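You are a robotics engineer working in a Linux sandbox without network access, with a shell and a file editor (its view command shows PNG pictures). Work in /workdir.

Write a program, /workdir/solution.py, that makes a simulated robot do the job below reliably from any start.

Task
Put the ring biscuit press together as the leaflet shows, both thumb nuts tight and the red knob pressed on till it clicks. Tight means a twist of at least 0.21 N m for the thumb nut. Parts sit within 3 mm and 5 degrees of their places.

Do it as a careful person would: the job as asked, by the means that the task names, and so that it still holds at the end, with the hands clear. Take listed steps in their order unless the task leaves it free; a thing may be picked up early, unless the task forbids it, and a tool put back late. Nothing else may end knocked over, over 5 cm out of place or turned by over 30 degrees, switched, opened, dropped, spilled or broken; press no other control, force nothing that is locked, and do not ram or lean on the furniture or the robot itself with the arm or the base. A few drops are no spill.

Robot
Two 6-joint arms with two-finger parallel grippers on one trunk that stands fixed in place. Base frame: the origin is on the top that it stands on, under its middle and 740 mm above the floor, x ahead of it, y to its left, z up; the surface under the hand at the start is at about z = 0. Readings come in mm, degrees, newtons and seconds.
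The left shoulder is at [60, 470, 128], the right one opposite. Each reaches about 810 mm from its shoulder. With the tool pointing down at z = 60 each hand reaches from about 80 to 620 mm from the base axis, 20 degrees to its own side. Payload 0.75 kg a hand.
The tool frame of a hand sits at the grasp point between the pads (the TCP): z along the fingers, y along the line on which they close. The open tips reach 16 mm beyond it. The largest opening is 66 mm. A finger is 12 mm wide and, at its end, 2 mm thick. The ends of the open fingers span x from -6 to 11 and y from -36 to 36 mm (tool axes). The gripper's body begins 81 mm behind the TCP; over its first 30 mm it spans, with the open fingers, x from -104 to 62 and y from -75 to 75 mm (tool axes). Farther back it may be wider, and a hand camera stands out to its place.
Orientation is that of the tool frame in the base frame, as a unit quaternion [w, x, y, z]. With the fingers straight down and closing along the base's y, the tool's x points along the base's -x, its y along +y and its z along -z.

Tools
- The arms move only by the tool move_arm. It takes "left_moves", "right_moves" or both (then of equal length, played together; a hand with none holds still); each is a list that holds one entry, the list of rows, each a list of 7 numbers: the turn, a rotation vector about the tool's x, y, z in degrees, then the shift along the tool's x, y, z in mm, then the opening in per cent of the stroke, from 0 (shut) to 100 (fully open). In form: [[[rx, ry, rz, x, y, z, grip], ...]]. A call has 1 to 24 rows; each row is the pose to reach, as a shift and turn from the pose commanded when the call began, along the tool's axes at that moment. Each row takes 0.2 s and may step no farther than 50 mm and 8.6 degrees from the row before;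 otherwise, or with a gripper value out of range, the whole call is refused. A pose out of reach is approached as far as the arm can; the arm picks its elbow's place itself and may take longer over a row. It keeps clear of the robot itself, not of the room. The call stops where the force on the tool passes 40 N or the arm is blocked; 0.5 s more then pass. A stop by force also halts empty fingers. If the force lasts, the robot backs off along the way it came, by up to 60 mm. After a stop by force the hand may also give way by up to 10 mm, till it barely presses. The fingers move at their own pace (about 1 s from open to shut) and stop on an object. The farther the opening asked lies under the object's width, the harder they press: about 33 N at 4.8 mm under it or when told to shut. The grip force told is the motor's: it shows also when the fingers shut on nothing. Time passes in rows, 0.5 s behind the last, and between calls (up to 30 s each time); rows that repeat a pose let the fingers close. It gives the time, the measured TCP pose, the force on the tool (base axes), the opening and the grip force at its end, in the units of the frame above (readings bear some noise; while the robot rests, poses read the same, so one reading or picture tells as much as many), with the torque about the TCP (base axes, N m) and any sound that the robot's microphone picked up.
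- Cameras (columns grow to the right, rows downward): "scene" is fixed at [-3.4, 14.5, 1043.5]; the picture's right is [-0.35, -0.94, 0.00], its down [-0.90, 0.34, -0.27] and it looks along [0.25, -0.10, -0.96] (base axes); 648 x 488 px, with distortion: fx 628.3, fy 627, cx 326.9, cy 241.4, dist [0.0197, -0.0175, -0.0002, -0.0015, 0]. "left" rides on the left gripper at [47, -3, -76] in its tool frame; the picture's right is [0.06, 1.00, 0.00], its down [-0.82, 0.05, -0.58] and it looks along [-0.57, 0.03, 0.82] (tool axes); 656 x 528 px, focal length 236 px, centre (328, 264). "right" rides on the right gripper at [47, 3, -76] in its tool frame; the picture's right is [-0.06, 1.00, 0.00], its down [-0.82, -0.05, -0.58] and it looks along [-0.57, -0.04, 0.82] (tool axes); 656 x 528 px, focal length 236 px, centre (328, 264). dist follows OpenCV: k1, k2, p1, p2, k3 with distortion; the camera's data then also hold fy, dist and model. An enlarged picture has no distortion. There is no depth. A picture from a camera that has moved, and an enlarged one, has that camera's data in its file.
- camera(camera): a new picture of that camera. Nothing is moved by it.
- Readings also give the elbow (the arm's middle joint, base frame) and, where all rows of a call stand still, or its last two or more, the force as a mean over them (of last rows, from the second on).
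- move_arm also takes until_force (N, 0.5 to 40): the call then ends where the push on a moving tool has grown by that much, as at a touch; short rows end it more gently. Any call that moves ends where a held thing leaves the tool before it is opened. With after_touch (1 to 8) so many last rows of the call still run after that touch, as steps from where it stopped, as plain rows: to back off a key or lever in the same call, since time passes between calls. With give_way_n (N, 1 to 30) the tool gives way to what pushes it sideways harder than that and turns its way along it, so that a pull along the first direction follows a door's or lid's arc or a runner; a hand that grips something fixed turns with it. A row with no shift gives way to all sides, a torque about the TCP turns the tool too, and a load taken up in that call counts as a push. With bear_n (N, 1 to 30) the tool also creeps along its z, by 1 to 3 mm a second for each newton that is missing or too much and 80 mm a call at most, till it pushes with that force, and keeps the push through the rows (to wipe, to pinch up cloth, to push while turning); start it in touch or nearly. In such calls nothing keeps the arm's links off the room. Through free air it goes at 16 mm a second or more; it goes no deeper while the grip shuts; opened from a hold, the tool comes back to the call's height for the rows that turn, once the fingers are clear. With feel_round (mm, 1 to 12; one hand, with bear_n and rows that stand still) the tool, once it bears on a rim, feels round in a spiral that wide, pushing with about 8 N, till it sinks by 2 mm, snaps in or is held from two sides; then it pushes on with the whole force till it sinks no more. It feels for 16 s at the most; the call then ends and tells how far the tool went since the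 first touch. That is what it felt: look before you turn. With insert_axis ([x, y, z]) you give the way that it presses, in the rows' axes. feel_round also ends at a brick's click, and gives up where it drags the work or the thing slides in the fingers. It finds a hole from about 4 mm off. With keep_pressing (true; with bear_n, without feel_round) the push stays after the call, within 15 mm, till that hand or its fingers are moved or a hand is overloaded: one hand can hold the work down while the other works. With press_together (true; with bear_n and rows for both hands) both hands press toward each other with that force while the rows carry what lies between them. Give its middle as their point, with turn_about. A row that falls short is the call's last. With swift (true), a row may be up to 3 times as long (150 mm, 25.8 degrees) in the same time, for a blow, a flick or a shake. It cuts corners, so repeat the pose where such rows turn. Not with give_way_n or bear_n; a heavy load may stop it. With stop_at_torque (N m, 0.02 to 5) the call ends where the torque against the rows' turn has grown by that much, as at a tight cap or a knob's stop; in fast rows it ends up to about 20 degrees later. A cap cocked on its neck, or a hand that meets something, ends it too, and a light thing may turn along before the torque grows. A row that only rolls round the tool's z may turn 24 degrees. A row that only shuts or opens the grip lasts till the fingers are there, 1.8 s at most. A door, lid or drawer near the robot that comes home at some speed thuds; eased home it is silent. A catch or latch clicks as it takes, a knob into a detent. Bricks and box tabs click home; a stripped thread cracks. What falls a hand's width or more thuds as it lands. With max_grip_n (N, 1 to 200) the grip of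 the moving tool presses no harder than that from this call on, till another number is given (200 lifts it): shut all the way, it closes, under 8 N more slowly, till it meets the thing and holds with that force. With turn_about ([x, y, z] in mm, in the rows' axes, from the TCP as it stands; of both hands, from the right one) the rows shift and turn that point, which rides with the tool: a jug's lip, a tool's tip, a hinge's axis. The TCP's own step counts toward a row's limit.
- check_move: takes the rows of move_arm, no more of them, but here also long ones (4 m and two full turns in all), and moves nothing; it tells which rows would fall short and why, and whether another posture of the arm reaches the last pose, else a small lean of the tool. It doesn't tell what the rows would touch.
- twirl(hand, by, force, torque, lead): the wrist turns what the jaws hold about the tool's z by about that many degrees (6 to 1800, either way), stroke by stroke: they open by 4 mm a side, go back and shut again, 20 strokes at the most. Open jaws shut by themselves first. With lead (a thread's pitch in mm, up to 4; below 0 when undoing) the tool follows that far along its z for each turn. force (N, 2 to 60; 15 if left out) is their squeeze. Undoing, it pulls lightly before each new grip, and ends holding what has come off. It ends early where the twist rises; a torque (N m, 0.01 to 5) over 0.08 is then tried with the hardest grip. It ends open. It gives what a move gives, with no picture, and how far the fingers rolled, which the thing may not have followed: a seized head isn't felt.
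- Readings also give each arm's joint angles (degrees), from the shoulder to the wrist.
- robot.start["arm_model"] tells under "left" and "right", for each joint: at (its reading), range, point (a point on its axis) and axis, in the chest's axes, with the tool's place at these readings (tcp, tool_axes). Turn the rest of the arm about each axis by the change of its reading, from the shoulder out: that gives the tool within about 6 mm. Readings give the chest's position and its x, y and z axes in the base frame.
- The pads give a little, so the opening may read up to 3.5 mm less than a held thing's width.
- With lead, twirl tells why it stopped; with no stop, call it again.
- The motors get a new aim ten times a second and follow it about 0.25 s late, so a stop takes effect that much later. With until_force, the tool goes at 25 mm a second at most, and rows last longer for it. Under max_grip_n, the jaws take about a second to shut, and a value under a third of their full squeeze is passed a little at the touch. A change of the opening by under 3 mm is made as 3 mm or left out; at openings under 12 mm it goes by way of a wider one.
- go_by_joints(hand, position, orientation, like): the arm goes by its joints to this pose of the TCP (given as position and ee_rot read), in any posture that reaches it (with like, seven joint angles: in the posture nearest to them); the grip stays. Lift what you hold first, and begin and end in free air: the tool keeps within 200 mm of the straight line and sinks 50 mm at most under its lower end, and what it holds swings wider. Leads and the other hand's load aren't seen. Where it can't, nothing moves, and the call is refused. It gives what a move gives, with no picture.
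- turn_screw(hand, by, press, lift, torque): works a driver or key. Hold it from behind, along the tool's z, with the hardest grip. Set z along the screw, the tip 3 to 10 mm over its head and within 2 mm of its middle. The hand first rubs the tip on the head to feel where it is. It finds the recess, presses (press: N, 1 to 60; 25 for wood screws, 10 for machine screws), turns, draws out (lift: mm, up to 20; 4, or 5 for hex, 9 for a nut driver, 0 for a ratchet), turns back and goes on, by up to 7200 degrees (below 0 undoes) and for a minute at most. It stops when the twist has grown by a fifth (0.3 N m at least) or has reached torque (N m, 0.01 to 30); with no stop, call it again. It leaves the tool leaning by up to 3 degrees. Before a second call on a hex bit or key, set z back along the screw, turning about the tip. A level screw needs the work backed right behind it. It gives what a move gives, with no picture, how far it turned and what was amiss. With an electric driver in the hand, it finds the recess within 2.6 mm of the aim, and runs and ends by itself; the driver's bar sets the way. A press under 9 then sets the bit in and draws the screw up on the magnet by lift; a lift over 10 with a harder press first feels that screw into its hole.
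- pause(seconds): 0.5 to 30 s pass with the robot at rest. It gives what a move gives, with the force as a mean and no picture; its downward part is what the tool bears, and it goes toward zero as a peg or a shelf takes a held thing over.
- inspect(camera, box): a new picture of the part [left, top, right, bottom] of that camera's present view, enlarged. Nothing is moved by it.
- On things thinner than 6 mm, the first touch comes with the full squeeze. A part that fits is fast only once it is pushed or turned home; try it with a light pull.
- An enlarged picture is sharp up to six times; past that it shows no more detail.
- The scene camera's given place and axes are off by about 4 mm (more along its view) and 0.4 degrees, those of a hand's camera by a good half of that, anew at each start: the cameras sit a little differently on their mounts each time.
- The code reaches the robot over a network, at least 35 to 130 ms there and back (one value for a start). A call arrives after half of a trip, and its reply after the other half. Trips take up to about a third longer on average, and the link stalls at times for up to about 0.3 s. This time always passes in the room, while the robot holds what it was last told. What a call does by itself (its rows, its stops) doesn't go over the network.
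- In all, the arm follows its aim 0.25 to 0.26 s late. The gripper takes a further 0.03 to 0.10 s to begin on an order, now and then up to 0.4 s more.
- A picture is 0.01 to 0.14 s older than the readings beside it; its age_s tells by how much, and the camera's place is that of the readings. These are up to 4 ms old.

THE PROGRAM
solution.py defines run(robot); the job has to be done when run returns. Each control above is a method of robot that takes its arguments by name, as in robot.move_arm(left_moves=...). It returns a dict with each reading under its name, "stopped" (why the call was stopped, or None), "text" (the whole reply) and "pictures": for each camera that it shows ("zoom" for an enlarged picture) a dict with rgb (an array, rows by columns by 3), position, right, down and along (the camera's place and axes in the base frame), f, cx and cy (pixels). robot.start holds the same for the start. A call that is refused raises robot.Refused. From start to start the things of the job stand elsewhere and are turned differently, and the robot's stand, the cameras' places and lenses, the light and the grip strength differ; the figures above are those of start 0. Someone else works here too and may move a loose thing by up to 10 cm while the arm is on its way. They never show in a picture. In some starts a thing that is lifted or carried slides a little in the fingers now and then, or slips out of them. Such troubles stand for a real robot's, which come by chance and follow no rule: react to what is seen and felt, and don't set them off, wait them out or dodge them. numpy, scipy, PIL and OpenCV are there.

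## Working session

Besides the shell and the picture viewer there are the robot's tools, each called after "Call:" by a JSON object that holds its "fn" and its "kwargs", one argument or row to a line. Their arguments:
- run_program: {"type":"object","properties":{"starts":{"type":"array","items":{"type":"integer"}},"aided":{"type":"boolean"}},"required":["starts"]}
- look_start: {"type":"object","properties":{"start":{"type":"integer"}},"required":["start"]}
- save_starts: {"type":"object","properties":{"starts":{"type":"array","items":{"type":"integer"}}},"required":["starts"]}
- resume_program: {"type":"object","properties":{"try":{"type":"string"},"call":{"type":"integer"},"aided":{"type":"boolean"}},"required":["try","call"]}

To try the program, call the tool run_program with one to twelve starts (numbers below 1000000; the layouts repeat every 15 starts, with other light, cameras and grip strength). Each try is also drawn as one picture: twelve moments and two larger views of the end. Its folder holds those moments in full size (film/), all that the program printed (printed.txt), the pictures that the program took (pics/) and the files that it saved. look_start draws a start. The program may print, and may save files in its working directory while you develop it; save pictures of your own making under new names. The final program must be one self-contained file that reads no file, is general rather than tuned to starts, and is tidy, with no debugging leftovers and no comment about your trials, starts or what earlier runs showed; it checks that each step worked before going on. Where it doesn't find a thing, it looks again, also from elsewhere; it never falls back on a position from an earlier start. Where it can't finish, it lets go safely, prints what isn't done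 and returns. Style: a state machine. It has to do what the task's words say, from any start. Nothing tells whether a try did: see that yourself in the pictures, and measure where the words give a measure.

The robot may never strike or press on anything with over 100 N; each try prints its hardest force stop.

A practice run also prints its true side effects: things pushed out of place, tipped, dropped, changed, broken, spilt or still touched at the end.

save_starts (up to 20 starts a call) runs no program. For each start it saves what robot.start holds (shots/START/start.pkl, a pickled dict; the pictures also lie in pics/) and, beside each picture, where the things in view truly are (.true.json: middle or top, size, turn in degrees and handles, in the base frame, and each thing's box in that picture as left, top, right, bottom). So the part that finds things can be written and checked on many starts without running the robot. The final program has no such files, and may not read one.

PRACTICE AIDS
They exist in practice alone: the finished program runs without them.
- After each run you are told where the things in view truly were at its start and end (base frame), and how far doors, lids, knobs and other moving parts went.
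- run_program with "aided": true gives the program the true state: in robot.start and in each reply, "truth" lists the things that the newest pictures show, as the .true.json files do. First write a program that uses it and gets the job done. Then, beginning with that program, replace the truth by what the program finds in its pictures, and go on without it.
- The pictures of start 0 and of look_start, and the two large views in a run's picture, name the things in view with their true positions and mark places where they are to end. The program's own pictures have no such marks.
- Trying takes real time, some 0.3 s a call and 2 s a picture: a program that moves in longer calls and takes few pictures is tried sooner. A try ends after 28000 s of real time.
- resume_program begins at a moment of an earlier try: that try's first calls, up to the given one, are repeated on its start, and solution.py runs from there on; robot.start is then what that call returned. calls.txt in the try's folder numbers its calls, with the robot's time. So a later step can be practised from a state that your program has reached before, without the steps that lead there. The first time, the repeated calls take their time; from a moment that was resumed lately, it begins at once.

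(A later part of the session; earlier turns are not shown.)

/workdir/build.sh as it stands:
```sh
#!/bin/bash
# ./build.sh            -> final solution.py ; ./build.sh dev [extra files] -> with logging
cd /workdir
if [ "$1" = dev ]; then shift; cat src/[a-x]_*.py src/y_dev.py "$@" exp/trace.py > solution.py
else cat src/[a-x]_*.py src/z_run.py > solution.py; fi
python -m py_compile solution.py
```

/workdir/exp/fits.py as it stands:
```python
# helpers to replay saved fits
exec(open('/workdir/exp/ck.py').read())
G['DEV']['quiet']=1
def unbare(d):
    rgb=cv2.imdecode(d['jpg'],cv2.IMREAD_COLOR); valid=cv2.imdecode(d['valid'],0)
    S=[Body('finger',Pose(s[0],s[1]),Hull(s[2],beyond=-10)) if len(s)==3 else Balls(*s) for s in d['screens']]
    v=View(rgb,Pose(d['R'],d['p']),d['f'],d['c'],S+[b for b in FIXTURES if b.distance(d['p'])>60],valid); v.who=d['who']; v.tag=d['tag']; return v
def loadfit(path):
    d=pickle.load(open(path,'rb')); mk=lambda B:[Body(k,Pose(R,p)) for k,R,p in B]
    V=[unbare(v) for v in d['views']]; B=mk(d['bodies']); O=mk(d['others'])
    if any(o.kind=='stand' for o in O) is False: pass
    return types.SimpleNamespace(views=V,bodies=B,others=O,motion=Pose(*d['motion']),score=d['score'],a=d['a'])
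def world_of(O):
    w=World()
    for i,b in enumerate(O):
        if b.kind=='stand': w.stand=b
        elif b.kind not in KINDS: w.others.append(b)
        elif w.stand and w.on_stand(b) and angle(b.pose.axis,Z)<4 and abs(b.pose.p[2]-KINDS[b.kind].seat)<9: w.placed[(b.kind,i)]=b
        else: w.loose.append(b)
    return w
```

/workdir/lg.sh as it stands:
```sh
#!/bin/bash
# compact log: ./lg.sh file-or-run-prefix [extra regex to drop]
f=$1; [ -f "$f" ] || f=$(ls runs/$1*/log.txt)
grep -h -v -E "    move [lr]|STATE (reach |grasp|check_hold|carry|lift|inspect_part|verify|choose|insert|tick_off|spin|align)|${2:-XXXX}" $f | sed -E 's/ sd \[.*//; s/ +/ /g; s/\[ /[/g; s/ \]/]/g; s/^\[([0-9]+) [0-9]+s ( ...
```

```bash
cd /workdir && grep -n "TROUBLE" runs/022_start46/log.txt; sed -n 340,374p runs/022_start46/log.txt | sed -E 's/ sd \[.*//; s/ +/ /g; s/\[ /[/g; s/ \]/]/g; s/^\[([0-9]+) [0-9]+s ([0-9]+)\]/\1/' | cut -c1-200; grep -h "^1[6-9][0-9] \(grasp\|lift\)" runs/022_start46/moves.txt | cut -c1-330 | tail -6
```

```text
372:[182 521s 1437] TROUBLE lift the plunger did not come up
166 move r 3 to [248.84 -45.25 164.36] err [0.24 0.27 -0.6] [0.1 0.12 -0.09] F [0.5 0.9 0.8] w 38.8
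166 gate 25 offset [-0.17 -0.67 0.] height 17.4 True
167 move r 1 to [249.01 -44.57 167.36] err [0.24 -0.52 0.06] [-0.4 0.14 0.06] F [-0.1 -1.7 -4.8] w 38.8
168 move r 1 to [249.01 -44.57 165.86] err [0.06 0.11 -0.59] [0.17 0.04 -0.11] F [2.4 4.6 0.5] w 38.8
169 move r 3 to [249.01 -44.57 154.36] err [0.01 0. -0.24] [-0.14 0.24 -0.15] F [0.7 0.4 2.3] w 38.8
169 gate 15 offset [0. 0. 0.] height 7.8 True
170 move r 2 to [249.01 -44.57 144.36] err [0.16 0.99 2.57] [0.24 0.09 -0.09] F [-0.6 0.3 7.7] w 38.8
172 move r 3 to [243.48 -65.71 185.3] err [1. -0.67 1.52] [-0.12 0.07 -0.17] F [0.7 1.8 -2.1] w 47.7
172 STATE verify ('barrel', 0)
174 fit f044_verify_stand ['right'] score 0.69 n 348 shift [0.32 1.07 -0.96] turn [0.25 -0.01 0.43]
174 fit f045_verify_stand ['left'] score 0.71 n 980 shift [-0.14 -0.07 0.14] turn [0. 0.02 -0.]
174 fit f044_verify_barrel ['right', 'left'] score 0.65 n 344 shift [-0.66 0.62 0.91] turn [0.02 0.06 0.]
174 truth [257.0, -42.0, 124.0] tilt 0 yaw -164.0 mine-truth [-6.93 -6.37 -0.09] tilt 0.1
174 placed [0.66 0.69 79.91] tilt 0.1
174 STATE choose ('barrel', 0)
174 STATE tick_off ('barrel', 0)
174 STATE choose ('barrel', 0)
174 plan plunger [414. -189. 50.] tilt 56 right seat cost 1.3 pad [-0. 0. 85.] lean 68 pick q [40. 21. 93. -8. 57. 39.] put q [90. 17. 98. -70. 80. 113.] at [250.73 -49. 104.5]
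174 STATE reach ('plunger', 0)
175 move r 16 to [421.84 -188.21 111.] err [-1.75 1.56 0.29] [0.48 0.31 0.45] F [-4.5 -3.5 -1.7] w 25.7
175 STATE inspect_part ('plunger', 0)
177 fit f047_inspect_part_plunger ['right'] score 0.70 n 242 shift [2.48 -6.31 -6.4] turn [0.13 1.34 -0.34]
177 truth [420.0, -185.0, 49.0] tilt 56 yaw 88.0 mine-truth [-3.31 -10.08 -5.11] tilt 57.5
177 weigh plunger [417. -195. 44.] tilt 58 q 0.61 g 2.4
177 find plunger plunger [416. -195. 47.] tilt 55 q 0.62 g 2.0 right
177 STATE grasp ('plunger', 0)
178 move r 3 to [430.05 -194.32 79.79] err [0.88 0.01 0.5] [0.18 -0.13 -0.27] F [1.3 1.8 1.8] w 25.7
179 move r 3 to [433.85 -193.97 58.12] err [0.94 -0.25 0.51] [0.17 -0.12 -0.15] F [1.5 0.8 2.9] w 25.7
180 move r 1 to [434.37 -193.93 55.17] err [0.73 -0.1 1.68] [0.17 -0.45 -0.04] F [-2.3 -1.3 2.7] w 25.7
181 STATE lift ('plunger', 0)
182 STOPPED stopped in row 8 (right hand): the held thing left the tool; the commanded pose is now the measured one
182 move r 7 to [434.68 -194.74 106.52] err [-0.92 0.29 -5.81] [-0.38 0.76 -0.16] F [1. 1.5 -0.1] w 0.0
182 TROUBLE lift the plunger did not come up
182 STATE recover ('plunger', 0)
183 STATE survey ('plunger', 0)
178 grasp {} [4] clock: 510.8 | left_position: [126.3, 25.7, 225.0] | left_ee_rot: [0.364, 0.25, 0.892, -0.092] | left_force: [0.4, -0.3, -1.0] | left_ft_torque: [-0.01, -0.03, -0.01] | left_grip_width: 66.0 | left_grasp_force: 0.1 | left_joint angles: [98.2, 4.7, 0.0, 95.6, -44.4, 67.7, 80.1] | left_elbow: [48.1, 387.0, 422.0] 
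179 grasp {} [4] clock: 513.2 | left_position: [126.3, 25.6, 224.9] | left_ee_rot: [0.364, 0.25, 0.892, -0.092] | left_force: [0.2, 0.9, 0.1] | left_ft_torque: [-0.03, -0.03, 0.01] | left_grip_width: 66.0 | left_grasp_force: 0.0 | left_joint angles: [98.2, 4.7, 0.0, 95.6, -44.4, 67.7, 80.1] | left_elbow: [48.1, 387.0, 422.0] | r
180 grasp {} [2] clock: 515.1 | left_position: [126.3, 25.6, 224.9] | left_ee_rot: [0.364, 0.25, 0.892, -0.092] | left_force: [1.1, 0.2, 1.0] | left_ft_torque: [0.0, -0.02, -0.02] | left_grip_width: 66.0 | left_grasp_force: 0.1 | left_joint angles: [98.2, 4.7, 0.0, 95.6, -44.4, 67.7, 80.1] | left_elbow: [48.1, 387.0, 422.0] | ri
181 grasp {} [1] clock: 517.5 | left_position: [126.3, 25.6, 224.8] | left_ee_rot: [0.364, 0.25, 0.892, -0.092] | left_force: [0.3, 0.1, -0.2] | left_ft_torque: [0.01, 0.0, 0.01] | left_grip_width: 66.0 | left_grasp_force: 0.1 | left_joint angles: [98.2, 4.7, 0.0, 95.6, -44.4, 67.7, 80.1] | left_elbow: [48.1, 387.0, 422.0] | rig
182 lift {} [8] clock: 521.0 | left_position: [126.3, 25.6, 224.8] | left_ee_rot: [0.364, 0.25, 0.892, -0.092] | left_force: [0.8, 1.0, -0.5] | left_ft_torque: [-0.05, 0.02, -0.07] | left_grip_width: 66.0 | left_grasp_force: 0.0 | left_joint angles: [98.2, 4.8, 0.0, 95.6, -44.4, 67.7, 80.1] | left_elbow: [48.1, 387.0, 422.0] | r
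```

```bash
cd /workdir && export OMP_NUM_THREADS=1 OPENBLAS_NUM_THREADS=1 && ./build.sh dev && (MOCKD=b python exp/mock.py 13 2>&1 | tail -3 | cut -c1-300 &) ; MOCKD=a python exp/mock.py 1 2>&1 | tail -3 | cut -c1-300; sleep 10
```

```text
A nut is tight: the twist was read as 0.30 N m.
The press is put together.
start 13 sim 571 pics 105 calls 390 cpu 52 done 12
A nut is tight: the twist was read as 0.30 N m.
The press is put together.
start 1 sim 644 pics 208 calls 498 cpu 74 done 12
```

Call:
{"fn": "run_program", "kwargs": {
  "starts": [49,55,51,47,38,58,45,48]
}}

```text
start 49: the program ran to its end; ended at 986 s after 501 calls; force stops 0; side effects: none; picture: runs/023_start49/film.png
truly, at the start (base frame, mm): press stand middle [257.0, -30.0, 100.0], turned -90.0 degrees; catch dish middle [193.0, -214.0, 17.0], turned -93.0 degrees; wide yoke middle [152.0, 243.0, 13.0], turned -55.0 degrees; die cup middle [188.0, -294.0, 20.0], turned -93.0 degrees; ring die middle [184.0, -363.0, 23.0], turned -93.0 degrees; dough barrel middle [279.0, -470.0, 21.0], turned 174.0 degrees; plunger middle [350.0, -282.0, 72.0], turned 137.0 degrees; spacer sleeve middle [328.0, 329.0, 51.0], turned -88.0 degrees; spacer sleeve middle [331.0, 269.0, 51.0], turned -88.0 degrees; narrow bridge middle [266.0, 266.0, 14.0], turned -88.0 degrees; thumb nut middle [375.0, 244.0, 12.0], turned 167.0 degrees; thumb nut middle [305.0, 133.0, 11.0], turned 147.0 degrees; palm knob middle [370.0, -373.0, 19.0], turned 39.0 degrees; draining board middle [249.0, -287.0, 8.0], turned -93.0 degrees; peg board middle [257.0, 251.0, 14.0], turned -88.0 degrees; tea towel middle [270.0, -578.0, 20.0], its own corners [[292.0, -493.0, 1.0], [215.0, -600.0,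 1.0], [223.0, -662.0, 15.0], [360.0, -521.0, 1.0]], 23% lying open
truly, at the end (base frame, mm): press stand middle [257.0, -30.0, 100.0], turned -90.0 degrees; catch dish middle [258.0, -29.0, 28.0], turned -69.0 degrees; wide yoke middle [258.0, -30.0, 80.0], turned 90.0 degrees; die cup middle [258.0, -30.0, 83.0], turned -55.0 degrees; dough barrel middle [258.0, -30.0, 124.0], turned 56.0 degrees; plunger middle [258.0, -30.0, 169.0], turned 177.0 degrees; spacer sleeve middle [257.0, -92.0, 127.0], turned -146.0 degrees; spacer sleeve middle [257.0, 32.0, 127.0], turned -118.0 degrees; narrow bridge middle [257.0, -30.0, 176.0], turned -90.0 degrees; thumb nut middle [257.0, -92.0, 190.0], turned -85.0 degrees; thumb nut middle [257.0, 32.0, 190.0], turned 180.0 degrees; palm knob middle [258.0, -30.0, 237.0], turned 119.0 degrees; draining board middle [249.0, -287.0, 8.0], turned -93.0 degrees; tea towel middle [270.0, -578.0, 21.0], its own corners [[292.0, -493.0, 1.0], [215.0, -600.0, 1.0], [223.0, -662.0, 15.0], [361.0, -521.0, 1.0]], 23% lying open; peg board middle [257.0, 251.0, 14.0], turned -87.0 degrees
A nut is tight: the twist was read as 0.42 N m.
A nut is tight: the twist was read as 0.43 N m.
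The press is put together.

start 55: the program ran to its end; ended at 1057 s after 501 calls; force stops 0; side effects: none; picture: runs/023_start55/film.png
truly, at the start (base frame, mm): press stand middle [317.0, 51.0, 100.0], turned -91.0 degrees; catch dish middle [243.0, -109.0, 17.0], turned -91.0 degrees; wide yoke middle [213.0, 355.0, 13.0], turned -93.0 degrees; die cup middle [241.0, -189.0, 20.0], turned -91.0 degrees; ring die middle [238.0, -298.0, 21.0], turned 179.0 degrees; dough barrel middle [323.0, -131.0, 52.0], turned 139.0 degrees; plunger middle [507.0, -201.0, 12.0], turned 80.0 degrees; spacer sleeve middle [359.0, 406.0, 51.0], turned -93.0 degrees; spacer sleeve middle [355.0, 346.0, 51.0], turned -93.0 degrees; narrow bridge middle [290.0, 350.0, 14.0], turned -93.0 degrees; thumb nut middle [271.0, 238.0, 16.0], turned -41.0 degrees; thumb nut middle [398.0, 226.0, 14.0], turned -91.0 degrees; palm knob middle [429.0, -63.0, 16.0], turned -25.0 degrees; draining board middle [301.0, -181.0, 8.0], turned -91.0 degrees; press leaflet middle [579.0, 84.0, 133.0], turned -89.0 degrees; peg board middle [280.0, 336.0, 14.0], turned -93.0 degrees
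truly, at the end (base frame, mm): press stand middle [317.0, 51.0, 100.0], turned -91.0 degrees; catch dish middle [317.0, 50.0, 28.0], turned -61.0 degrees; wide yoke middle [317.0, 51.0, 80.0], turned 89.0 degrees; die cup middle [318.0, 51.0, 83.0], turned 154.0 degrees; dough barrel middle [318.0, 51.0, 124.0], turned 134.0 degrees; plunger middle [317.0, 51.0, 169.0], turned 108.0 degrees; spacer sleeve middle [318.0, 113.0, 127.0], turned -140.0 degrees; spacer sleeve middle [316.0, -11.0, 127.0], turned -31.0 degrees; narrow bridge middle [317.0, 51.0, 176.0], turned -91.0 degrees; thumb nut middle [316.0, -11.0, 190.0], turned -109.0 degrees; thumb nut middle [318.0, 113.0, 190.0], turned -119.0 degrees; palm knob middle [317.0, 51.0, 237.0], turned -32.0 degrees; tea towel middle [320.0, -477.0, 22.0], its own corners [[342.0, -392.0, 1.0], [265.0, -500.0, 1.0], [273.0, -562.0, 15.0], [410.0, -421.0, 1.0]], 23% lying open; peg board middle [280.0, 335.0, 14.0], turned -94.0 degrees; draining board middle [301.0, -181.0, 8.0], turned -91.0 degrees
A nut is tight: the twist was read as 0.46 N m.
A nut is tight: the twist was read as 0.50 N m.
The press is put together.

start 51: the program ran to its end; ended at 881 s after 459 calls; force stops 0; side effects: none; picture: runs/023_start51/film.png
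truly, at the start (base frame, mm): press stand middle [307.0, 70.0, 100.0], turned -90.0 degrees; catch dish middle [247.0, -110.0, 17.0], turned -90.0 degrees; wide yoke middle [199.0, 231.0, 12.0], turned 164.0 degrees; die cup middle [247.0, -190.0, 20.0], turned -90.0 degrees; ring die middle [233.0, -316.0, 15.0], turned 4.0 degrees; dough barrel middle [398.0, -101.0, 52.0], turned -63.0 degrees; plunger middle [410.0, -193.0, 72.0], turned -171.0 degrees; spacer sleeve middle [382.0, 395.0, 51.0], turned -90.0 degrees; spacer sleeve middle [382.0, 335.0, 51.0], turned -90.0 degrees; narrow bridge middle [267.0, 444.0, 13.0], turned 70.0 degrees; thumb nut middle [245.0, 335.0, 16.0], turned 81.0 degrees; thumb nut middle [375.0, 230.0, 16.0], turned 90.0 degrees; palm knob middle [337.0, -180.0, 24.0], turned 90.0 degrees; draining board middle [307.0, -180.0, 8.0], turned -90.0 degrees; press leaflet middle [576.0, 48.0, 133.0], turned -89.0 degrees; peg board middle [307.0, 320.0, 14.0], turned -90.0 degrees
truly, at the end (base frame, mm): press stand middle [307.0, 70.0, 100.0], turned -90.0 degrees; catch dish middle [306.0, 70.0, 28.0], turned -53.0 degrees; wide yoke middle [307.0, 70.0, 80.0], turned 90.0 degrees; die cup middle [308.0, 70.0, 83.0], turned 145.0 degrees; dough barrel middle [307.0, 70.0, 124.0], turned -16.0 degrees; plunger middle [307.0, 70.0, 169.0], turned -166.0 degrees; spacer sleeve middle [307.0, 132.0, 127.0], turned -142.0 degrees; spacer sleeve middle [307.0, 8.0, 127.0], turned -120.0 degrees; narrow bridge middle [307.0, 70.0, 176.0], turned 90.0 degrees; thumb nut middle [307.0, 132.0, 190.0], turned 76.0 degrees; thumb nut middle [307.0, 8.0, 190.0], turned 17.0 degrees; palm knob middle [307.0, 70.0, 237.0], turned 73.0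 degrees; tea towel middle [320.0, -477.0, 22.0], its own corners [[342.0, -392.0, 1.0], [265.0, -500.0, 1.0], [273.0, -562.0, 15.0], [410.0, -421.0, 1.0]], 23% lying open; peg board middle [307.0, 320.0, 14.0], turned -90.0 degrees; draining board middle [307.0, -180.0, 8.0], turned -90.0 degrees
A nut is tight: the twist was read as 0.37 N m.
A nut is tight: the twist was read as 0.41 N m.
The press is put together.

start 47: the program ran to its end; ended at 1064 s after 574 calls; force stops 1, the hardest at 54 N; side effects: none; picture: runs/023_start47/film.png
truly, at the start (base frame, mm): press stand middle [310.0, -1.0, 100.0], turned -42.0 degrees; catch dish middle [64.0, -160.0, 9.0], turned 71.0 degrees; wide yoke middle [180.0, 209.0, 13.0], turned 92.0 degrees; die cup middle [197.0, -240.0, 20.0], turned -90.0 degrees; ring die middle [197.0, -310.0, 23.0], turned -90.0 degrees; dough barrel middle [353.0, -146.0, 52.0], turned 155.0 degrees; plunger middle [293.0, -246.0, 72.0], turned -61.0 degrees; spacer sleeve middle [332.0, 345.0, 51.0], turned -90.0 degrees; spacer sleeve middle [332.0, 285.0, 51.0], turned -90.0 degrees; narrow bridge middle [267.0, 285.0, 14.0], turned -90.0 degrees; thumb nut middle [275.0, 167.0, 16.0], turned 23.0 degrees; thumb nut middle [362.0, 170.0, 16.0], turned -31.0 degrees; palm knob middle [432.0, -235.0, 16.0], turned 93.0 degrees; press leaflet middle [527.0, 20.0, 133.0], turned -90.0 degrees; draining board middle [257.0, -230.0, 8.0], turned -90.0 degrees; peg board middle [257.0, 270.0, 14.0], turned -90.0 degrees
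truly, at the end (base frame, mm): press stand middle [310.0, -1.0, 100.0], turned -42.0 degrees; catch dish middle [311.0, -1.0, 28.0], turned 104.0 degrees; wide yoke middle [310.0, -2.0, 80.0], turned -42.0 degrees; die cup middle [311.0, -1.0, 83.0], turned 150.0 degrees; dough barrel middle [311.0, -1.0, 124.0], turned -130.0 degrees; plunger middle [311.0, -2.0, 169.0], turned -75.0 degrees; spacer sleeve middle [264.0, 40.0, 127.0], turned -118.0 degrees; spacer sleeve middle [356.0, -43.0, 127.0], turned -99.0 degrees; narrow bridge middle [310.0, -2.0, 176.0], turned -42.0 degrees; thumb nut middle [264.0, 40.0, 190.0], turned -107.0 degrees; thumb nut middle [356.0, -43.0, 190.0], turned -31.0 degrees; palm knob middle [311.0, -2.0, 237.0], turned -179.0 degrees; tea towel middle [270.0, -527.0, 22.0], its own corners [[292.0, -442.0, 1.0], [215.0, -550.0, 1.0], [223.0, -612.0, 15.0], [360.0, -471.0, 1.0]], 23% lying open; peg board middle [259.0, 270.0, 14.0], turned -90.0 degrees; draining board middle [257.0, -230.0, 8.0], turned -90.0 degrees
Trouble at the sleeve: the sleeve is not where it seemed to be
Trouble at the sleeve: the sleeve is not where it seemed to be
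A nut is tight: the twist was read as 0.40 N m.
A nut is tight: the twist was read as 0.38 N m.
Trouble at the knob: the right arm: stopped in row 5 (right hand): the force on the tool passed its limit at 54 N (the readings are from after the stop); the commanded pose is now the measured one
The press is put together.

start 38: the program ran to its end; ended at 1087 s after 575 calls; force stops 0; side effects: none; picture: runs/023_start38/film.png
truly, at the start (base frame, mm): press stand middle [394.0, 24.0, 100.0], turned -85.0 degrees; catch dish middle [297.0, -160.0, 17.0], turned -90.0 degrees; wide yoke middle [242.0, 372.0, 12.0], turned 144.0 degrees; die cup middle [297.0, -240.0, 20.0], turned -90.0 degrees; ring die middle [297.0, -310.0, 23.0], turned -90.0 degrees; dough barrel middle [404.0, -147.0, 52.0], turned 4.0 degrees; plunger middle [560.0, -286.0, 12.0], turned -89.0 degrees; spacer sleeve middle [430.0, 352.0, 51.0], turned -91.0 degrees; spacer sleeve middle [429.0, 292.0, 51.0], turned -91.0 degrees; narrow bridge middle [237.0, 264.0, 13.0], turned 8.0 degrees; thumb nut middle [249.0, 184.0, 16.0], turned 60.0 degrees; thumb nut middle [474.0, 197.0, 11.0], turned -49.0 degrees; palm knob middle [436.0, -218.0, 24.0], turned -30.0 degrees; peg board middle [354.0, 278.0, 14.0], turned -91.0 degrees; draining board middle [357.0, -230.0, 8.0], turned -90.0 degrees; press leaflet middle [628.0, 59.0, 133.0], turned -90.0 degrees
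truly, at the end (base frame, mm): press stand middle [394.0, 24.0, 100.0], turned -85.0 degrees; catch dish middle [394.0, 25.0, 28.0], turned -49.0 degrees; wide yoke middle [394.0, 24.0, 80.0], turned -85.0 degrees; die cup middle [395.0, 25.0, 83.0], turned 171.0 degrees; dough barrel middle [394.0, 25.0, 124.0], turned 25.0 degrees; plunger middle [394.0, 25.0, 169.0], turned 123.0 degrees; spacer sleeve middle [389.0, 86.0, 127.0], turned -131.0 degrees; spacer sleeve middle [399.0, -38.0, 127.0], turned -155.0 degrees; narrow bridge middle [394.0, 24.0, 176.0], turned -85.0 degrees; thumb nut middle [389.0, 86.0, 190.0], turned 1.0 degrees; thumb nut middle [399.0, -37.0, 190.0], turned -123.0 degrees; palm knob middle [394.0, 25.0, 237.0], turned -43.0 degrees; tea towel middle [370.0, -527.0, 22.0], its own corners [[392.0, -442.0, 1.0], [315.0, -550.0, 1.0], [323.0, -612.0, 15.0], [460.0, -471.0, 1.0]], 23% lying open; peg board middle [354.0, 278.0, 14.0], turned -91.0 degrees; draining board middle [357.0, -230.0, 8.0], turned -90.0 degrees
Trouble at the plunger: the plunger is not where it seemed to be
Trouble at the plunger: the plunger is not seen in the hand
A nut is tight: the twist was read as 0.43 N m.
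A nut is tight: the twist was read as 0.48 N m.
The press is put together.

start 58: the program ran to its end; ended at 896 s after 487 calls; force stops 0; side effects: none; picture: runs/023_start58/film.png
truly, at the start (base frame, mm): press stand middle [358.0, 72.0, 100.0], turned 161.0 degrees; catch dish middle [153.0, -101.0, 9.0], turned 39.0 degrees; wide yoke middle [239.0, 416.0, 13.0], turned -81.0 degrees; die cup middle [247.0, -190.0, 20.0], turned -90.0 degrees; ring die middle [240.0, -315.0, 15.0], turned 45.0 degrees; dough barrel middle [465.0, -71.0, 42.0], turned -149.0 degrees; plunger middle [408.0, -180.0, 72.0], turned -108.0 degrees; spacer sleeve middle [379.0, 394.0, 51.0], turned -91.0 degrees; spacer sleeve middle [378.0, 334.0, 51.0], turned -91.0 degrees; narrow bridge middle [322.0, 308.0, 14.0], turned -87.0 degrees; thumb nut middle [233.0, 223.0, 16.0], turned 51.0 degrees; thumb nut middle [407.0, 280.0, 16.0], turned 46.0 degrees; palm knob middle [411.0, -284.0, 24.0], turned 70.0 degrees; draining board middle [307.0, -180.0, 8.0], turned -90.0 degrees; press leaflet middle [578.0, 70.0, 133.0], turned -90.0 degrees; peg board middle [303.0, 320.0, 14.0], turned -91.0 degrees
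truly, at the end (base frame, mm): press stand middle [359.0, 73.0, 100.0], turned 162.0 degrees; catch dish middle [359.0, 72.0, 28.0], turned 94.0 degrees; wide yoke middle [359.0, 72.0, 80.0], turned 162.0 degrees; die cup middle [359.0, 73.0, 83.0], turned -17.0 degrees; dough barrel middle [359.0, 73.0, 124.0], turned -84.0 degrees; plunger middle [360.0, 72.0, 169.0], turned -75.0 degrees; spacer sleeve middle [300.0, 92.0, 127.0], turned -126.0 degrees; spacer sleeve middle [417.0, 53.0, 127.0], turned 160.0 degrees; narrow bridge middle [359.0, 72.0, 176.0], turned -18.0 degrees; thumb nut middle [300.0, 92.0, 190.0], turned 13.0 degrees; thumb nut middle [417.0, 53.0, 190.0], turned -41.0 degrees; palm knob middle [360.0, 72.0, 237.0], turned 132.0 degrees; tea towel middle [320.0, -477.0, 22.0], its own corners [[342.0, -392.0, 1.0], [265.0, -500.0, 1.0], [273.0, -562.0, 15.0], [410.0, -421.0, 1.0]], 23% lying open; peg board middle [302.0, 321.0, 14.0], turned -91.0 degrees; draining board middle [307.0, -180.0, 8.0], turned -90.0 degrees
A nut is tight: the twist was read as 0.43 N m.
A nut is tight: the twist was read as 0.37 N m.
The press is put together.

start 45: the program ran to its end; ended at 1120 s after 565 calls; force stops 0; side effects: none; picture: runs/023_start45/film.png
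truly, at the start (base frame, mm): press stand middle [353.0, -16.0, 100.0], turned -3.0 degrees; catch dish middle [232.0, -221.0, 17.0], turned -88.0 degrees; wide yoke middle [213.0, 261.0, 13.0], turned -80.0 degrees; die cup middle [236.0, -301.0, 20.0], turned -88.0 degrees; ring die middle [239.0, -371.0, 23.0], turned -88.0 degrees; dough barrel middle [403.0, -260.0, 52.0], turned 73.0 degrees; plunger middle [371.0, -97.0, 23.0], turned -6.0 degrees; spacer sleeve middle [364.0, 267.0, 51.0], turned -89.0 degrees; spacer sleeve middle [365.0, 207.0, 51.0], turned -89.0 degrees; narrow bridge middle [300.0, 206.0, 14.0], turned -89.0 degrees; thumb nut middle [431.0, 219.0, 8.0], turned -6.0 degrees; thumb nut middle [395.0, 108.0, 16.0], turned 163.0 degrees; palm knob middle [391.0, -370.0, 24.0], turned -174.0 degrees; press leaflet middle [577.0, -30.0, 133.0], turned -90.0 degrees; peg board middle [290.0, 191.0, 14.0], turned -89.0 degrees; draining board middle [295.0, -288.0, 8.0], turned -88.0 degrees
truly, at the end (base frame, mm): press stand middle [353.0, 17.0, 100.0], turned 38.0 degrees; catch dish middle [353.0, 17.0, 28.0], turned 52.0 degrees; wide yoke middle [353.0, 18.0, 80.0], turned -142.0 degrees; die cup middle [353.0, 17.0, 82.0], turned 64.0 degrees; dough barrel middle [353.0, 17.0, 124.0], turned 93.0 degrees; plunger middle [353.0, 18.0, 169.0], turned 42.0 degrees; spacer sleeve middle [401.0, 56.0, 127.0], turned -58.0 degrees; spacer sleeve middle [304.0, -21.0, 127.0], turned -42.0 degrees; narrow bridge middle [353.0, 18.0, 176.0], turned 39.0 degrees; thumb nut middle [401.0, 56.0, 190.0], turned -31.0 degrees; thumb nut middle [304.0, -21.0, 190.0], turned 126.0 degrees; palm knob middle [353.0, 18.0, 237.0], turned -116.0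 degrees; draining board middle [295.0, -288.0, 8.0], turned -88.0 degrees; tea towel middle [320.0, -577.0, 22.0], its own corners [[342.0, -492.0, 1.0], [265.0, -600.0, 1.0], [273.0, -662.0, 15.0], [410.0, -521.0, 1.0]], 23% lying open; peg board middle [255.0, 229.0, 14.0], turned -86.0 degrees
Trouble at the nut: the hand lost its hold on it: stopped in row 7 (right hand): the arm was blocked; the commanded pose is now the measured one
A nut is tight: the twist was read as 0.39 N m.
A nut is tight: the twist was read as 0.45 N m.
The press is put together.

start 48: the program ran to its end; ended at 906 s after 468 calls; force stops 0; side effects: none; picture: runs/023_start48/film.png
truly, at the start (base frame, mm): press stand middle [312.0, 37.0, 100.0], turned 177.0 degrees; catch dish middle [197.0, -160.0, 17.0], turned -90.0 degrees; wide yoke middle [136.0, 306.0, 13.0], turned 28.0 degrees; die cup middle [197.0, -240.0, 20.0], turned -90.0 degrees; ring die middle [197.0, -310.0, 23.0], turned -90.0 degrees; dough barrel middle [420.0, -242.0, 20.0], turned 92.0 degrees; plunger middle [307.0, -174.0, 72.0], turned 71.0 degrees; spacer sleeve middle [324.0, 331.0, 51.0], turned -97.0 degrees; spacer sleeve middle [317.0, 271.0, 51.0], turned -97.0 degrees; narrow bridge middle [252.0, 279.0, 14.0], turned -97.0 degrees; thumb nut middle [386.0, 201.0, 8.0], turned -23.0 degrees; thumb nut middle [361.0, 265.0, 9.0], turned -31.0 degrees; palm knob middle [391.0, -172.0, 19.0], turned -177.0 degrees; press leaflet middle [532.0, 29.0, 133.0], turned -90.0 degrees; draining board middle [257.0, -230.0, 8.0], turned -90.0 degrees; peg board middle [240.0, 266.0, 14.0], turned -97.0 degrees
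truly, at the end (base frame, mm): press stand middle [312.0, 37.0, 100.0], turned 177.0 degrees; catch dish middle [313.0, 38.0, 28.0], turned -112.0 degrees; wide yoke middle [313.0, 37.0, 80.0], turned 177.0 degrees; die cup middle [313.0, 37.0, 83.0], turned -123.0 degrees; dough barrel middle [313.0, 36.0, 124.0], turned 159.0 degrees; plunger middle [313.0, 36.0, 169.0], turned 81.0 degrees; spacer sleeve middle [374.0, 33.0, 127.0], turned -137.0 degrees; spacer sleeve middle [251.0, 40.0, 127.0], turned -139.0 degrees; narrow bridge middle [312.0, 37.0, 176.0], turned -4.0 degrees; thumb nut middle [250.0, 41.0, 190.0], turned -71.0 degrees; thumb nut middle [374.0, 33.0, 190.0], turned -73.0 degrees; palm knob middle [312.0, 36.0, 237.0], turned -47.0 degrees; tea towel middle [270.0, -527.0, 22.0], its own corners [[292.0, -442.0, 1.0], [215.0, -550.0, 1.0], [223.0, -612.0, 15.0], [360.0, -471.0, 1.0]], 23% lying open; peg board middle [240.0, 266.0, 14.0], turned -97.0 degrees; draining board middle [257.0, -230.0, 8.0], turned -90.0 degrees
A nut is tight: the twist was read as 0.45 N m.
A nut is tight: the twist was read as 0.32 N m.
The press is put together.
```

```bash
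cd /workdir; grep -n "TROUBLE\|STOPPED\|FAULT" runs/023_start{45,47,38}/log.txt | cut -c1-220; W=170 ./lg.sh 023_start45 "weigh| find |turned [0-9]|in hand| gate " | awk '/_stand/{split($0,a,"shift \\["); split(a[2],b," "); if (b[1]^2+b[2]^2>12) print; next} /fit f/{next} {print}' | tail -50
```

```text
runs/023_start45/log.txt:676:[403 795s 2150] STOPPED stopped in row 7 (right hand): the arm was blocked; the commanded pose is now the measured one
runs/023_start45/log.txt:677:[403 795s 2150] TROUBLE tighten the hand lost its hold on it: stopped in row 7 (right hand): the arm was blocked; the commanded pose is now the measured one
runs/023_start47/log.txt:332:[193 364s 1184] TROUBLE inspect_part the sleeve is not where it seemed to be
runs/023_start47/log.txt:365:[218 393s 1292] TROUBLE inspect_part the sleeve is not where it seemed to be
runs/023_start47/log.txt:833:[515 964s 2633] STOPPED stopped in row 5 (right hand): the force on the tool passed its limit at 54 N (the readings are from after the stop); the commanded pose is now the measured one
runs/023_start47/log.txt:835:[515 964s 2633] TROUBLE reach the right arm: stopped in row 5 (right hand): the force on the tool passed its limit at 54 N (the readings are from after the stop); the commanded pose is now th
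runs/023_start38/log.txt:318:[190 348s 1132] TROUBLE inspect_part the plunger is not where it seemed to be
runs/023_start38/log.txt:389:[225 410s 1310] TROUBLE align the plunger is not seen in the hand
58 649 placed [0.19 -0 18.78] tilt 0.3
58 650 plan yoke [215 257 12] tilt 1 left seat cost 7.3 pad [-0 0 11.33] lean 30 pick q [-61 16 117 9 76 14] put q [-69 37 65 30 67 104] at [355.6 -21.25 75]
83 755 STATE back_out ('yoke', 0)
95 806 STATE back_out ('yoke', 0)
113 861 placed [0.39 -0.01 74.68] tilt 0.6
113 864 plan cup [239 -307 20] tilt 0 right seat cost 1.4 pad [0 0 24.5] lean 45 pick q [78 -1 146 -52 60 140] put q [46 20 99 52 36 -78] at [355.6 -21.25 71]
137 970 placed [-0.23 0.18 70.98] tilt 0.4
137 971 plan die [241 -377 24] tilt 3 right seat cost 0.8 pad [-0 0 27] lean 30 pick q [51 -7 142 -27 63 141] put q [50 22 87 24 49 -50] at [355.6 -21.25 74.5]
160 1071 placed [-0.05 0.24 75] tilt 0.6
160 1072 plan barrel [406 -267 52] tilt 3 right seat cost 0.1 pad [-0 0 66] lean 30 pick q [31 -0 124 -1 28 -0] put q [65 24 77 -26 63 61] at [355.6 -21.25 79]
189 1198 placed [0.1 0.21 80.03] tilt 0.2
189 1199 plan plunger [150 -100 64] tilt 0 right seat cost 0.0 pad [-0 0 85] lean 30 pick q [76 -6 129 1 27 -1] put q [56 15 80 1 54 -1] at [355.6 -21.25 104.5]
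217 1330 placed [-0.19 -0.12 104.92] tilt 0.2
217 1332 plan sleeve [366 203 51] tilt 1 left seat cost 0.1 pad [0 0 68] lean 30 pick q [-34 1 123 -28 32 52] put q [-65 17 84 2 48 -3] at [293.66 -18.56 85]
253 1480 placed [-61.6 -0.3 84.45] tilt 0.2
253 1481 plan sleeve [365 263 51] tilt 179 left seat cost 0.8 pad [-0 0 68] lean 38 pick q [-21 -5 134 -51 32 84] put q [-48 30 68 -22 51 38] at [417.55 -23.94 85]
289 1601 placed [62.31 0.77 84.62] tilt 0.2
289 1601 plan bridge [301 201 15] tilt 1 left seat cost 2.0 pad [0 0 11.3] lean 38 pick q [-30 6 136 -67 34 -64] put q [-71 33 57 36 77 107] at [355.6 -21.25 170]
319 1738 STATE back_out ('bridge', 0)
334 1796 placed [0.35 -0.02 169.62] tilt 0.7
334 1797 plan nut [397 104 16] tilt 2 left seat cost 0.1 pad [-0 0 12] lean 23 pick q [-46 23 100 -5 35 17] put q [-65 21 67 1 69 -2] at [293.66 -18.56 189]
358 1888 placed [-61.98 0.42 189.04] tilt 0.5
358 1888 STATE reach_nut ('nut', -1)
363 1913 turning right lean 10 first -217.5 arc 157.5
394 2097 STATE tighten ('nut', -1)
403 2150 STOPPED stopped in row 7 (right hand): the arm was blocked; the commanded pose is now the measured one
403 2150 TROUBLE tighten the hand lost its hold on it: stopped in row 7 (right hand): the arm was blocked; the commanded pose is now the measured one
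403 2150 STATE recover ('nut', -1)
403 2150 STATE survey ('nut', -1)
421 2205 fit f085_survey_stand ['scene'] score 0.17 n 822 shift [20.06 24.78 0.09] turn [-0.06 0.02 -0.53]
421 2217 world: stand [355 13 100] tilt 0; dish [355 13 28] tilt 0; yoke [355 13 80] tilt 0; cup [355 12 82] tilt 0; die [354 13 90] tilt 1; barrel [355 13 124] tilt 0; p
421 2218 STATE audit ('nut', -1)
423 2237 STATE search ('nut', -1)
423 2237 STATE reach_nut ('nut', -1)
427 2258 turning right lean 10 first -217.5 arc 157.5
429 2264 STATE tighten ('nut', -1)
446 2349 STATE check_nut ('nut', -1)
448 2358 plan nut [432 215 8] tilt 1 left seat cost 0.1 pad [-0 0 12] lean 23 pick q [-31 18 111 -14 31 32] put q [-51 21 67 -0 69 1] at [403.34 51.03 189]
473 2444 placed [62.23 1.11 189.3] tilt 0.7
473 2444 STATE reach_nut ('nut', 1)
477 2461 turning left lean 19 first -345.0 arc 127.5
513 2671 STATE tighten ('nut', 1)
523 2714 STATE check_nut ('nut', 1)
525 2721 plan knob [394 -376 25] tilt 3 right seat cost 0.2 pad [0 0 21] lean 30 pick q [23 -2 137 -31 24 53] put q [60 22 60 -3 68 7] at [354.76 12.52 222]
550 2843 placed [0.9 -0.67 223] tilt 0.6
550 2843 STATE press_knob ('knob', 0)
561 2890 SOUND heard snap
562 2894 STATE finish ('knob', 0)
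562 2894 STATE recover ('knob', 0)
565 2902 END cpu 326
```

View /workdir/runs/023_start45/film.png

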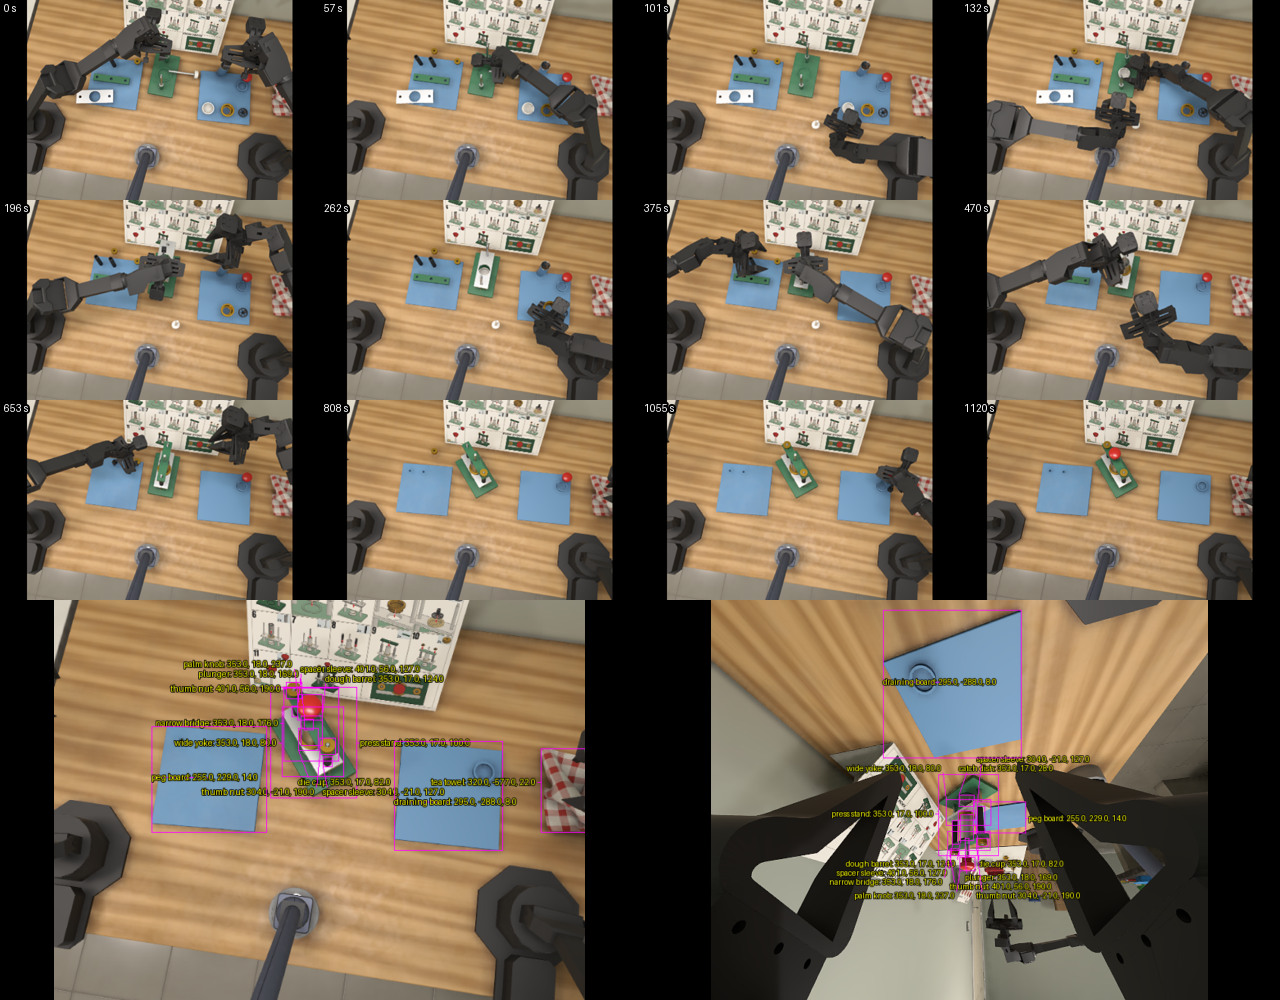

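```bash
cd /workdir && awk "/STATE verify \('nut', -1/{p=1} /STATE survey \('nut/{p=0} p" runs/023_start45/log.txt | sed -E 's/ sd \[.*//; s/ +/ /g; s/\[ /[/g; s/ \]/]/g; s/^\[([0-9]+) ([0-9]+)s ([0-9]+)\]/\1 \2s/' | grep -v "STATE spin" | cut -c1-170; grep -E "^(39[0-9]|40[0-3]) " runs/023_start45/moves.txt | sed -E 's/left_position.*right_position/ pos/; s/right_//g; s/ee_rot[^|]*\|//; s/elbow.*//' | cut -c1-290; grep "world:" runs/023_start45/log.txt | grep -o "board[^;]*"
```

```text
356 683s STATE verify ('nut', -1)
358 683s fit f082_verify_stand ['left'] score 0.63 n 476 shift [0.02 -0.3 -0.63] turn [-0.01 0.02 0.04]
358 683s fit f083_verify_stand ['right'] score 0.71 n 1084 shift [0.01 0.07 -0.49] turn [-0.03 0.01 0.02]
358 683s fit f082_verify_nut ['left', 'right'] score 0.60 n 185 shift [-0.01 0.37 0.04] turn [0.33 -0.38 0.]
358 683s placed [-61.98 0.42 189.04] tilt 0.5
358 683s STATE choose ('nut', -1)
358 683s STATE reach_nut ('nut', -1)
359 691s move l 17 to [290.04 419.74 290.52] err [-4.18 2.92 1.42] [-1.34 -0.59 0.16] F [4.2 0.4 3.5] w 35.4
360 696s move r 23 to [297.38 -21.42 228.09] err [3.87 0.56 0.87] [0.47 -0.12 -0.4] F [-5.7 -8.6 -5.1] w 37.7
361 701s move l 13 to [376.16 117.53 290.64] err [1.59 -2.37 -4.64] [0.38 0.52 0.38] F [-7.6 3.8 -2.9] w 35.4
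362 701s fit f084_reach_nut_stand ['right'] score 0.74 n 563 shift [-0.39 -0.74 -0.02] turn [-0. 0.1 -0.04]
363 703s move r 3 to [293.66 -18.56 201.5] err [0.35 -0.55 -6.9] [-0.25 0.44 0.02] F [7. 11.9 4.] w 37.7
363 703s turning right lean 10 first -217.5 arc 157.5
364 704s move r 1 to [293.66 -18.56 201.5] err [-0.44 -0.91 0.64] [-0.21 0.2 -0.11] F [-4. -6.1 -4.1] w 37.7
366 710s turned 157.5 twist -0.00 []
367 711s move r 1 to [293.66 -18.56 200.95] err [-0.19 0.02 1.24] [-0.08 -0.2 0.08] F [-2.9 -3.1 -0.7] w 38.4
369 717s turned 315.0 twist -0.04 []
370 718s move r 1 to [293.66 -18.56 200.41] err [-0.1 -0.27 1.08] [0.09 -0.02 -0.03] F [1.4 2.6 2.5] w 38.4
372 723s turned 472.5 twist 0.01 []
373 724s move r 1 to [293.66 -18.56 199.86] err [0.56 -0.67 2.56] [0.09 -0.37 -0.16] F [-5.8 -8.9 -4.] w 37.8
374 725s move r 1 to [293.66 -18.56 199.86] err [-0.21 -0.3 -0.7] [-0.12 0.03 0.24] F [-2.2 -3.8 -0.6] w 37.8
376 731s turned 630.0 twist -0.04 []
378 737s turned 787.5 twist -0.00 []
380 743s turned 945.0 twist -0.01 []
382 748s turned 1102.5 twist -0.01 []
384 754s turned 1260.0 twist -0.00 []
386 759s turned 1417.5 twist 0.00 []
388 764s turned 1575.0 twist -0.01 []
390 770s turned 1732.5 twist 0.03 []
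392 776s turned 1890.0 twist -0.03 []
394 781s turned 2047.5 twist -0.02 []
394 781s turned 2047.5 twist -0.02 []
394 781s STATE tighten ('nut', -1)
396 784s move r 3 to [293.66 -18.56 194.5] err [-0.44 0.16 0.71] [0.44 -0.07 -0.04] F [7.3 10. 6.7] w 26.6
397 785s move r 3 to [293.66 -18.56 194.5] err [-0.46 0. 0.36] [0.29 -0.1 -0.] F [6.6 12.2 6.7] w 26.6
398 786s move r 3 to [293.66 -18.56 194.5] err [-0.52 -0.08 0.27] [0.31 -0. 0.02] F [4.9 10.6 5.3] w 26.5
399 788s move r 3 to [293.66 -18.56 194.5] err [-0.35 -0.07 0.47] [0.13 -0.02 0.1] F [-0.4 -1.4 0.2] w 26.5
400 789s move r 3 to [293.66 -18.56 194.5] err [-0.44 -0.02 0.47] [0.25 0.21 0.26] F [-4.9 -7.5 0.2] w 26.4
401 791s move r 3 to [293.66 -18.56 194.5] err [-0.62 -0.04 0.37] [0.04 0.16 0.42] F [-2.5 -7.6 0.1] w 26.4
402 792s move r 3 to [293.66 -18.56 194.5] err [-0.68 0.04 0.27] [0.08 0.07 0.91] F [-4.4 -9.6 -0.2] w 26.4
403 795s STOPPED stopped in row 7 (right hand): the arm was blocked; the commanded pose is now the measured one
403 795s TROUBLE tighten the hand lost its hold on it: stopped in row 7 (right hand): the arm was blocked; the commanded pose is now the measured one
403 795s STATE recover ('nut', -1)
390 spin {'swift': True} [8] clock: 770.1 |  pos: [293.9, -19.6, 204.2] |  force: [-7.1, -10.1, -4.4] | ft_torque: [0.09, -0.11, 0.01] | grip_width: 38.4 | grasp_force: 0.0 | joint angles: [58.5, 33.1, 0.0, 46.6, 10.6, 100.8, -83.9] | 
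391 spin {'swift': True} [8] clock: 772.7 |  pos: [296.2, -20.3, 202.5] |  force: [-3.8, -8.3, 0.9] | ft_torque: [0.26, -0.07, 0.08] | grip_width: 26.9 | grasp_force: 29.9 | joint angles: [66.0, 32.6, 0.0, 47.6, -9.5, 99.8, 77.3] | 
392 spin {'swift': True} [8] clock: 775.6 |  pos: [293.7, -20.0, 203.2] |  force: [-5.4, -9.4, -4.8] | ft_torque: [0.08, -0.04, -0.05] | grip_width: 38.0 | grasp_force: 0.1 | joint angles: [58.4, 32.9, 0.0, 47.2, 10.6, 100.5, -83.5] | 
393 spin {'swift': True} [8] clock: 778.0 |  pos: [296.4, -20.5, 202.2] |  force: [-5.1, -9.4, -0.9] | ft_torque: [0.3, -0.07, 0.06] | grip_width: 26.9 | grasp_force: 30.4 | joint angles: [65.9, 32.7, 0.0, 47.5, -9.3, 100.0, 77.3] | 
394 spin {'swift': True} [8] clock: 781.3 |  pos: [293.4, -19.3, 203.0] |  force: [-5.3, -9.6, -3.4] | ft_torque: [0.11, -0.07, -0.04] | grip_width: 38.0 | grasp_force: 0.0 | joint angles: [58.6, 33.0, 0.0, 47.0, 10.5, 100.5, -83.5] | 
395 tighten {} [1] clock: 782.1 |  pos: [293.8, -19.0, 202.9] |  force: [0.0, 0.7, 0.4] | ft_torque: [0.05, 0.07, 0.08] | grip_width: 26.6 | grasp_force: 29.9 | joint angles: [58.6, 33.1, 0.0, 46.8, 10.4, 100.6, -83.6] | 
396 tighten {} [4] clock: 783.6 |  pos: [294.1, -18.7, 202.3] |  force: [7.3, 10.0, 6.7] | ft_torque: [-0.18, 0.21, 0.06] | grip_width: 26.6 | grasp_force: 29.9 | joint angles: [59.0, 29.2, 0.0, 53.5, 9.2, 93.9, -62.5] | 
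397 tighten {} [4] clock: 785.0 |  pos: [294.7, -18.5, 201.5] |  force: [6.6, 12.2, 6.7] | ft_torque: [-0.1, 0.13, 0.05] | grip_width: 26.6 | grasp_force: 29.4 | joint angles: [59.9, 26.7, 0.0, 57.6, 6.6, 89.4, -40.1] | 
398 tighten {} [4] clock: 786.4 |  pos: [295.4, -18.6, 201.1] |  force: [4.9, 10.6, 5.3] | ft_torque: [-0.12, 0.17, 0.05] | grip_width: 26.5 | grasp_force: 29.8 | joint angles: [61.3, 25.3, 0.0, 59.9, 2.9, 86.8, -16.9] | 
399 tighten {} [4] clock: 787.9 |  pos: [296.3, -18.9, 201.2] |  force: [-0.4, -1.4, 0.2] | ft_torque: [-0.03, -0.03, 0.06] | grip_width: 26.5 | grasp_force: 29.5 | joint angles: [62.8, 25.3, 0.0, 59.9, -1.1, 86.7, 6.4] | 
400 tighten {} [4] clock: 789.3 |  pos: [296.8, -19.4, 201.3] |  force: [-4.9, -7.5, 0.2] | ft_torque: [0.23, -0.11, 0.06] | grip_width: 26.4 | grasp_force: 29.9 | joint angles: [64.2, 26.4, 0.0, 58.1, -4.7, 88.8, 29.5] | 
401 tighten {} [4] clock: 790.7 |  pos: [296.9, -20.0, 201.5] |  force: [-2.5, -7.6, 0.1] | ft_torque: [0.25, -0.14, 0.11] | grip_width: 26.4 | grasp_force: 29.9 | joint angles: [65.2, 28.8, 0.0, 54.2, -7.7, 93.1, 52.1] | 
402 tighten {} [4] clock: 792.2 |  pos: [296.8, -20.5, 201.8] |  force: [-4.4, -9.6, -0.2] | ft_torque: [0.27, -0.13, 0.29] | grip_width: 26.4 | grasp_force: 30.3 | joint angles: [65.9, 32.1, 0.0, 48.6, -9.4, 98.9, 73.4] | 
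403 tighten {'swift': True} [8] clock: 795.1 |  pos: [307.0, -22.6, 197.8] |  force: [2.6, 4.3, 1.8] | ft_torque: [-0.09, 0.14, -0.05] | grip_width: 37.7 | grasp_force: 0.0 | joint angles: [60.8, 26.7, 0.0, 58.2, 0.8, 88.2, -0.4] | 
board [ 298. -294.    4.] tilt 0
board [292. 185.   4.] tilt 0
board [ 298. -294.    4.] tilt 0
board [256. 224.   4.] tilt 0
```

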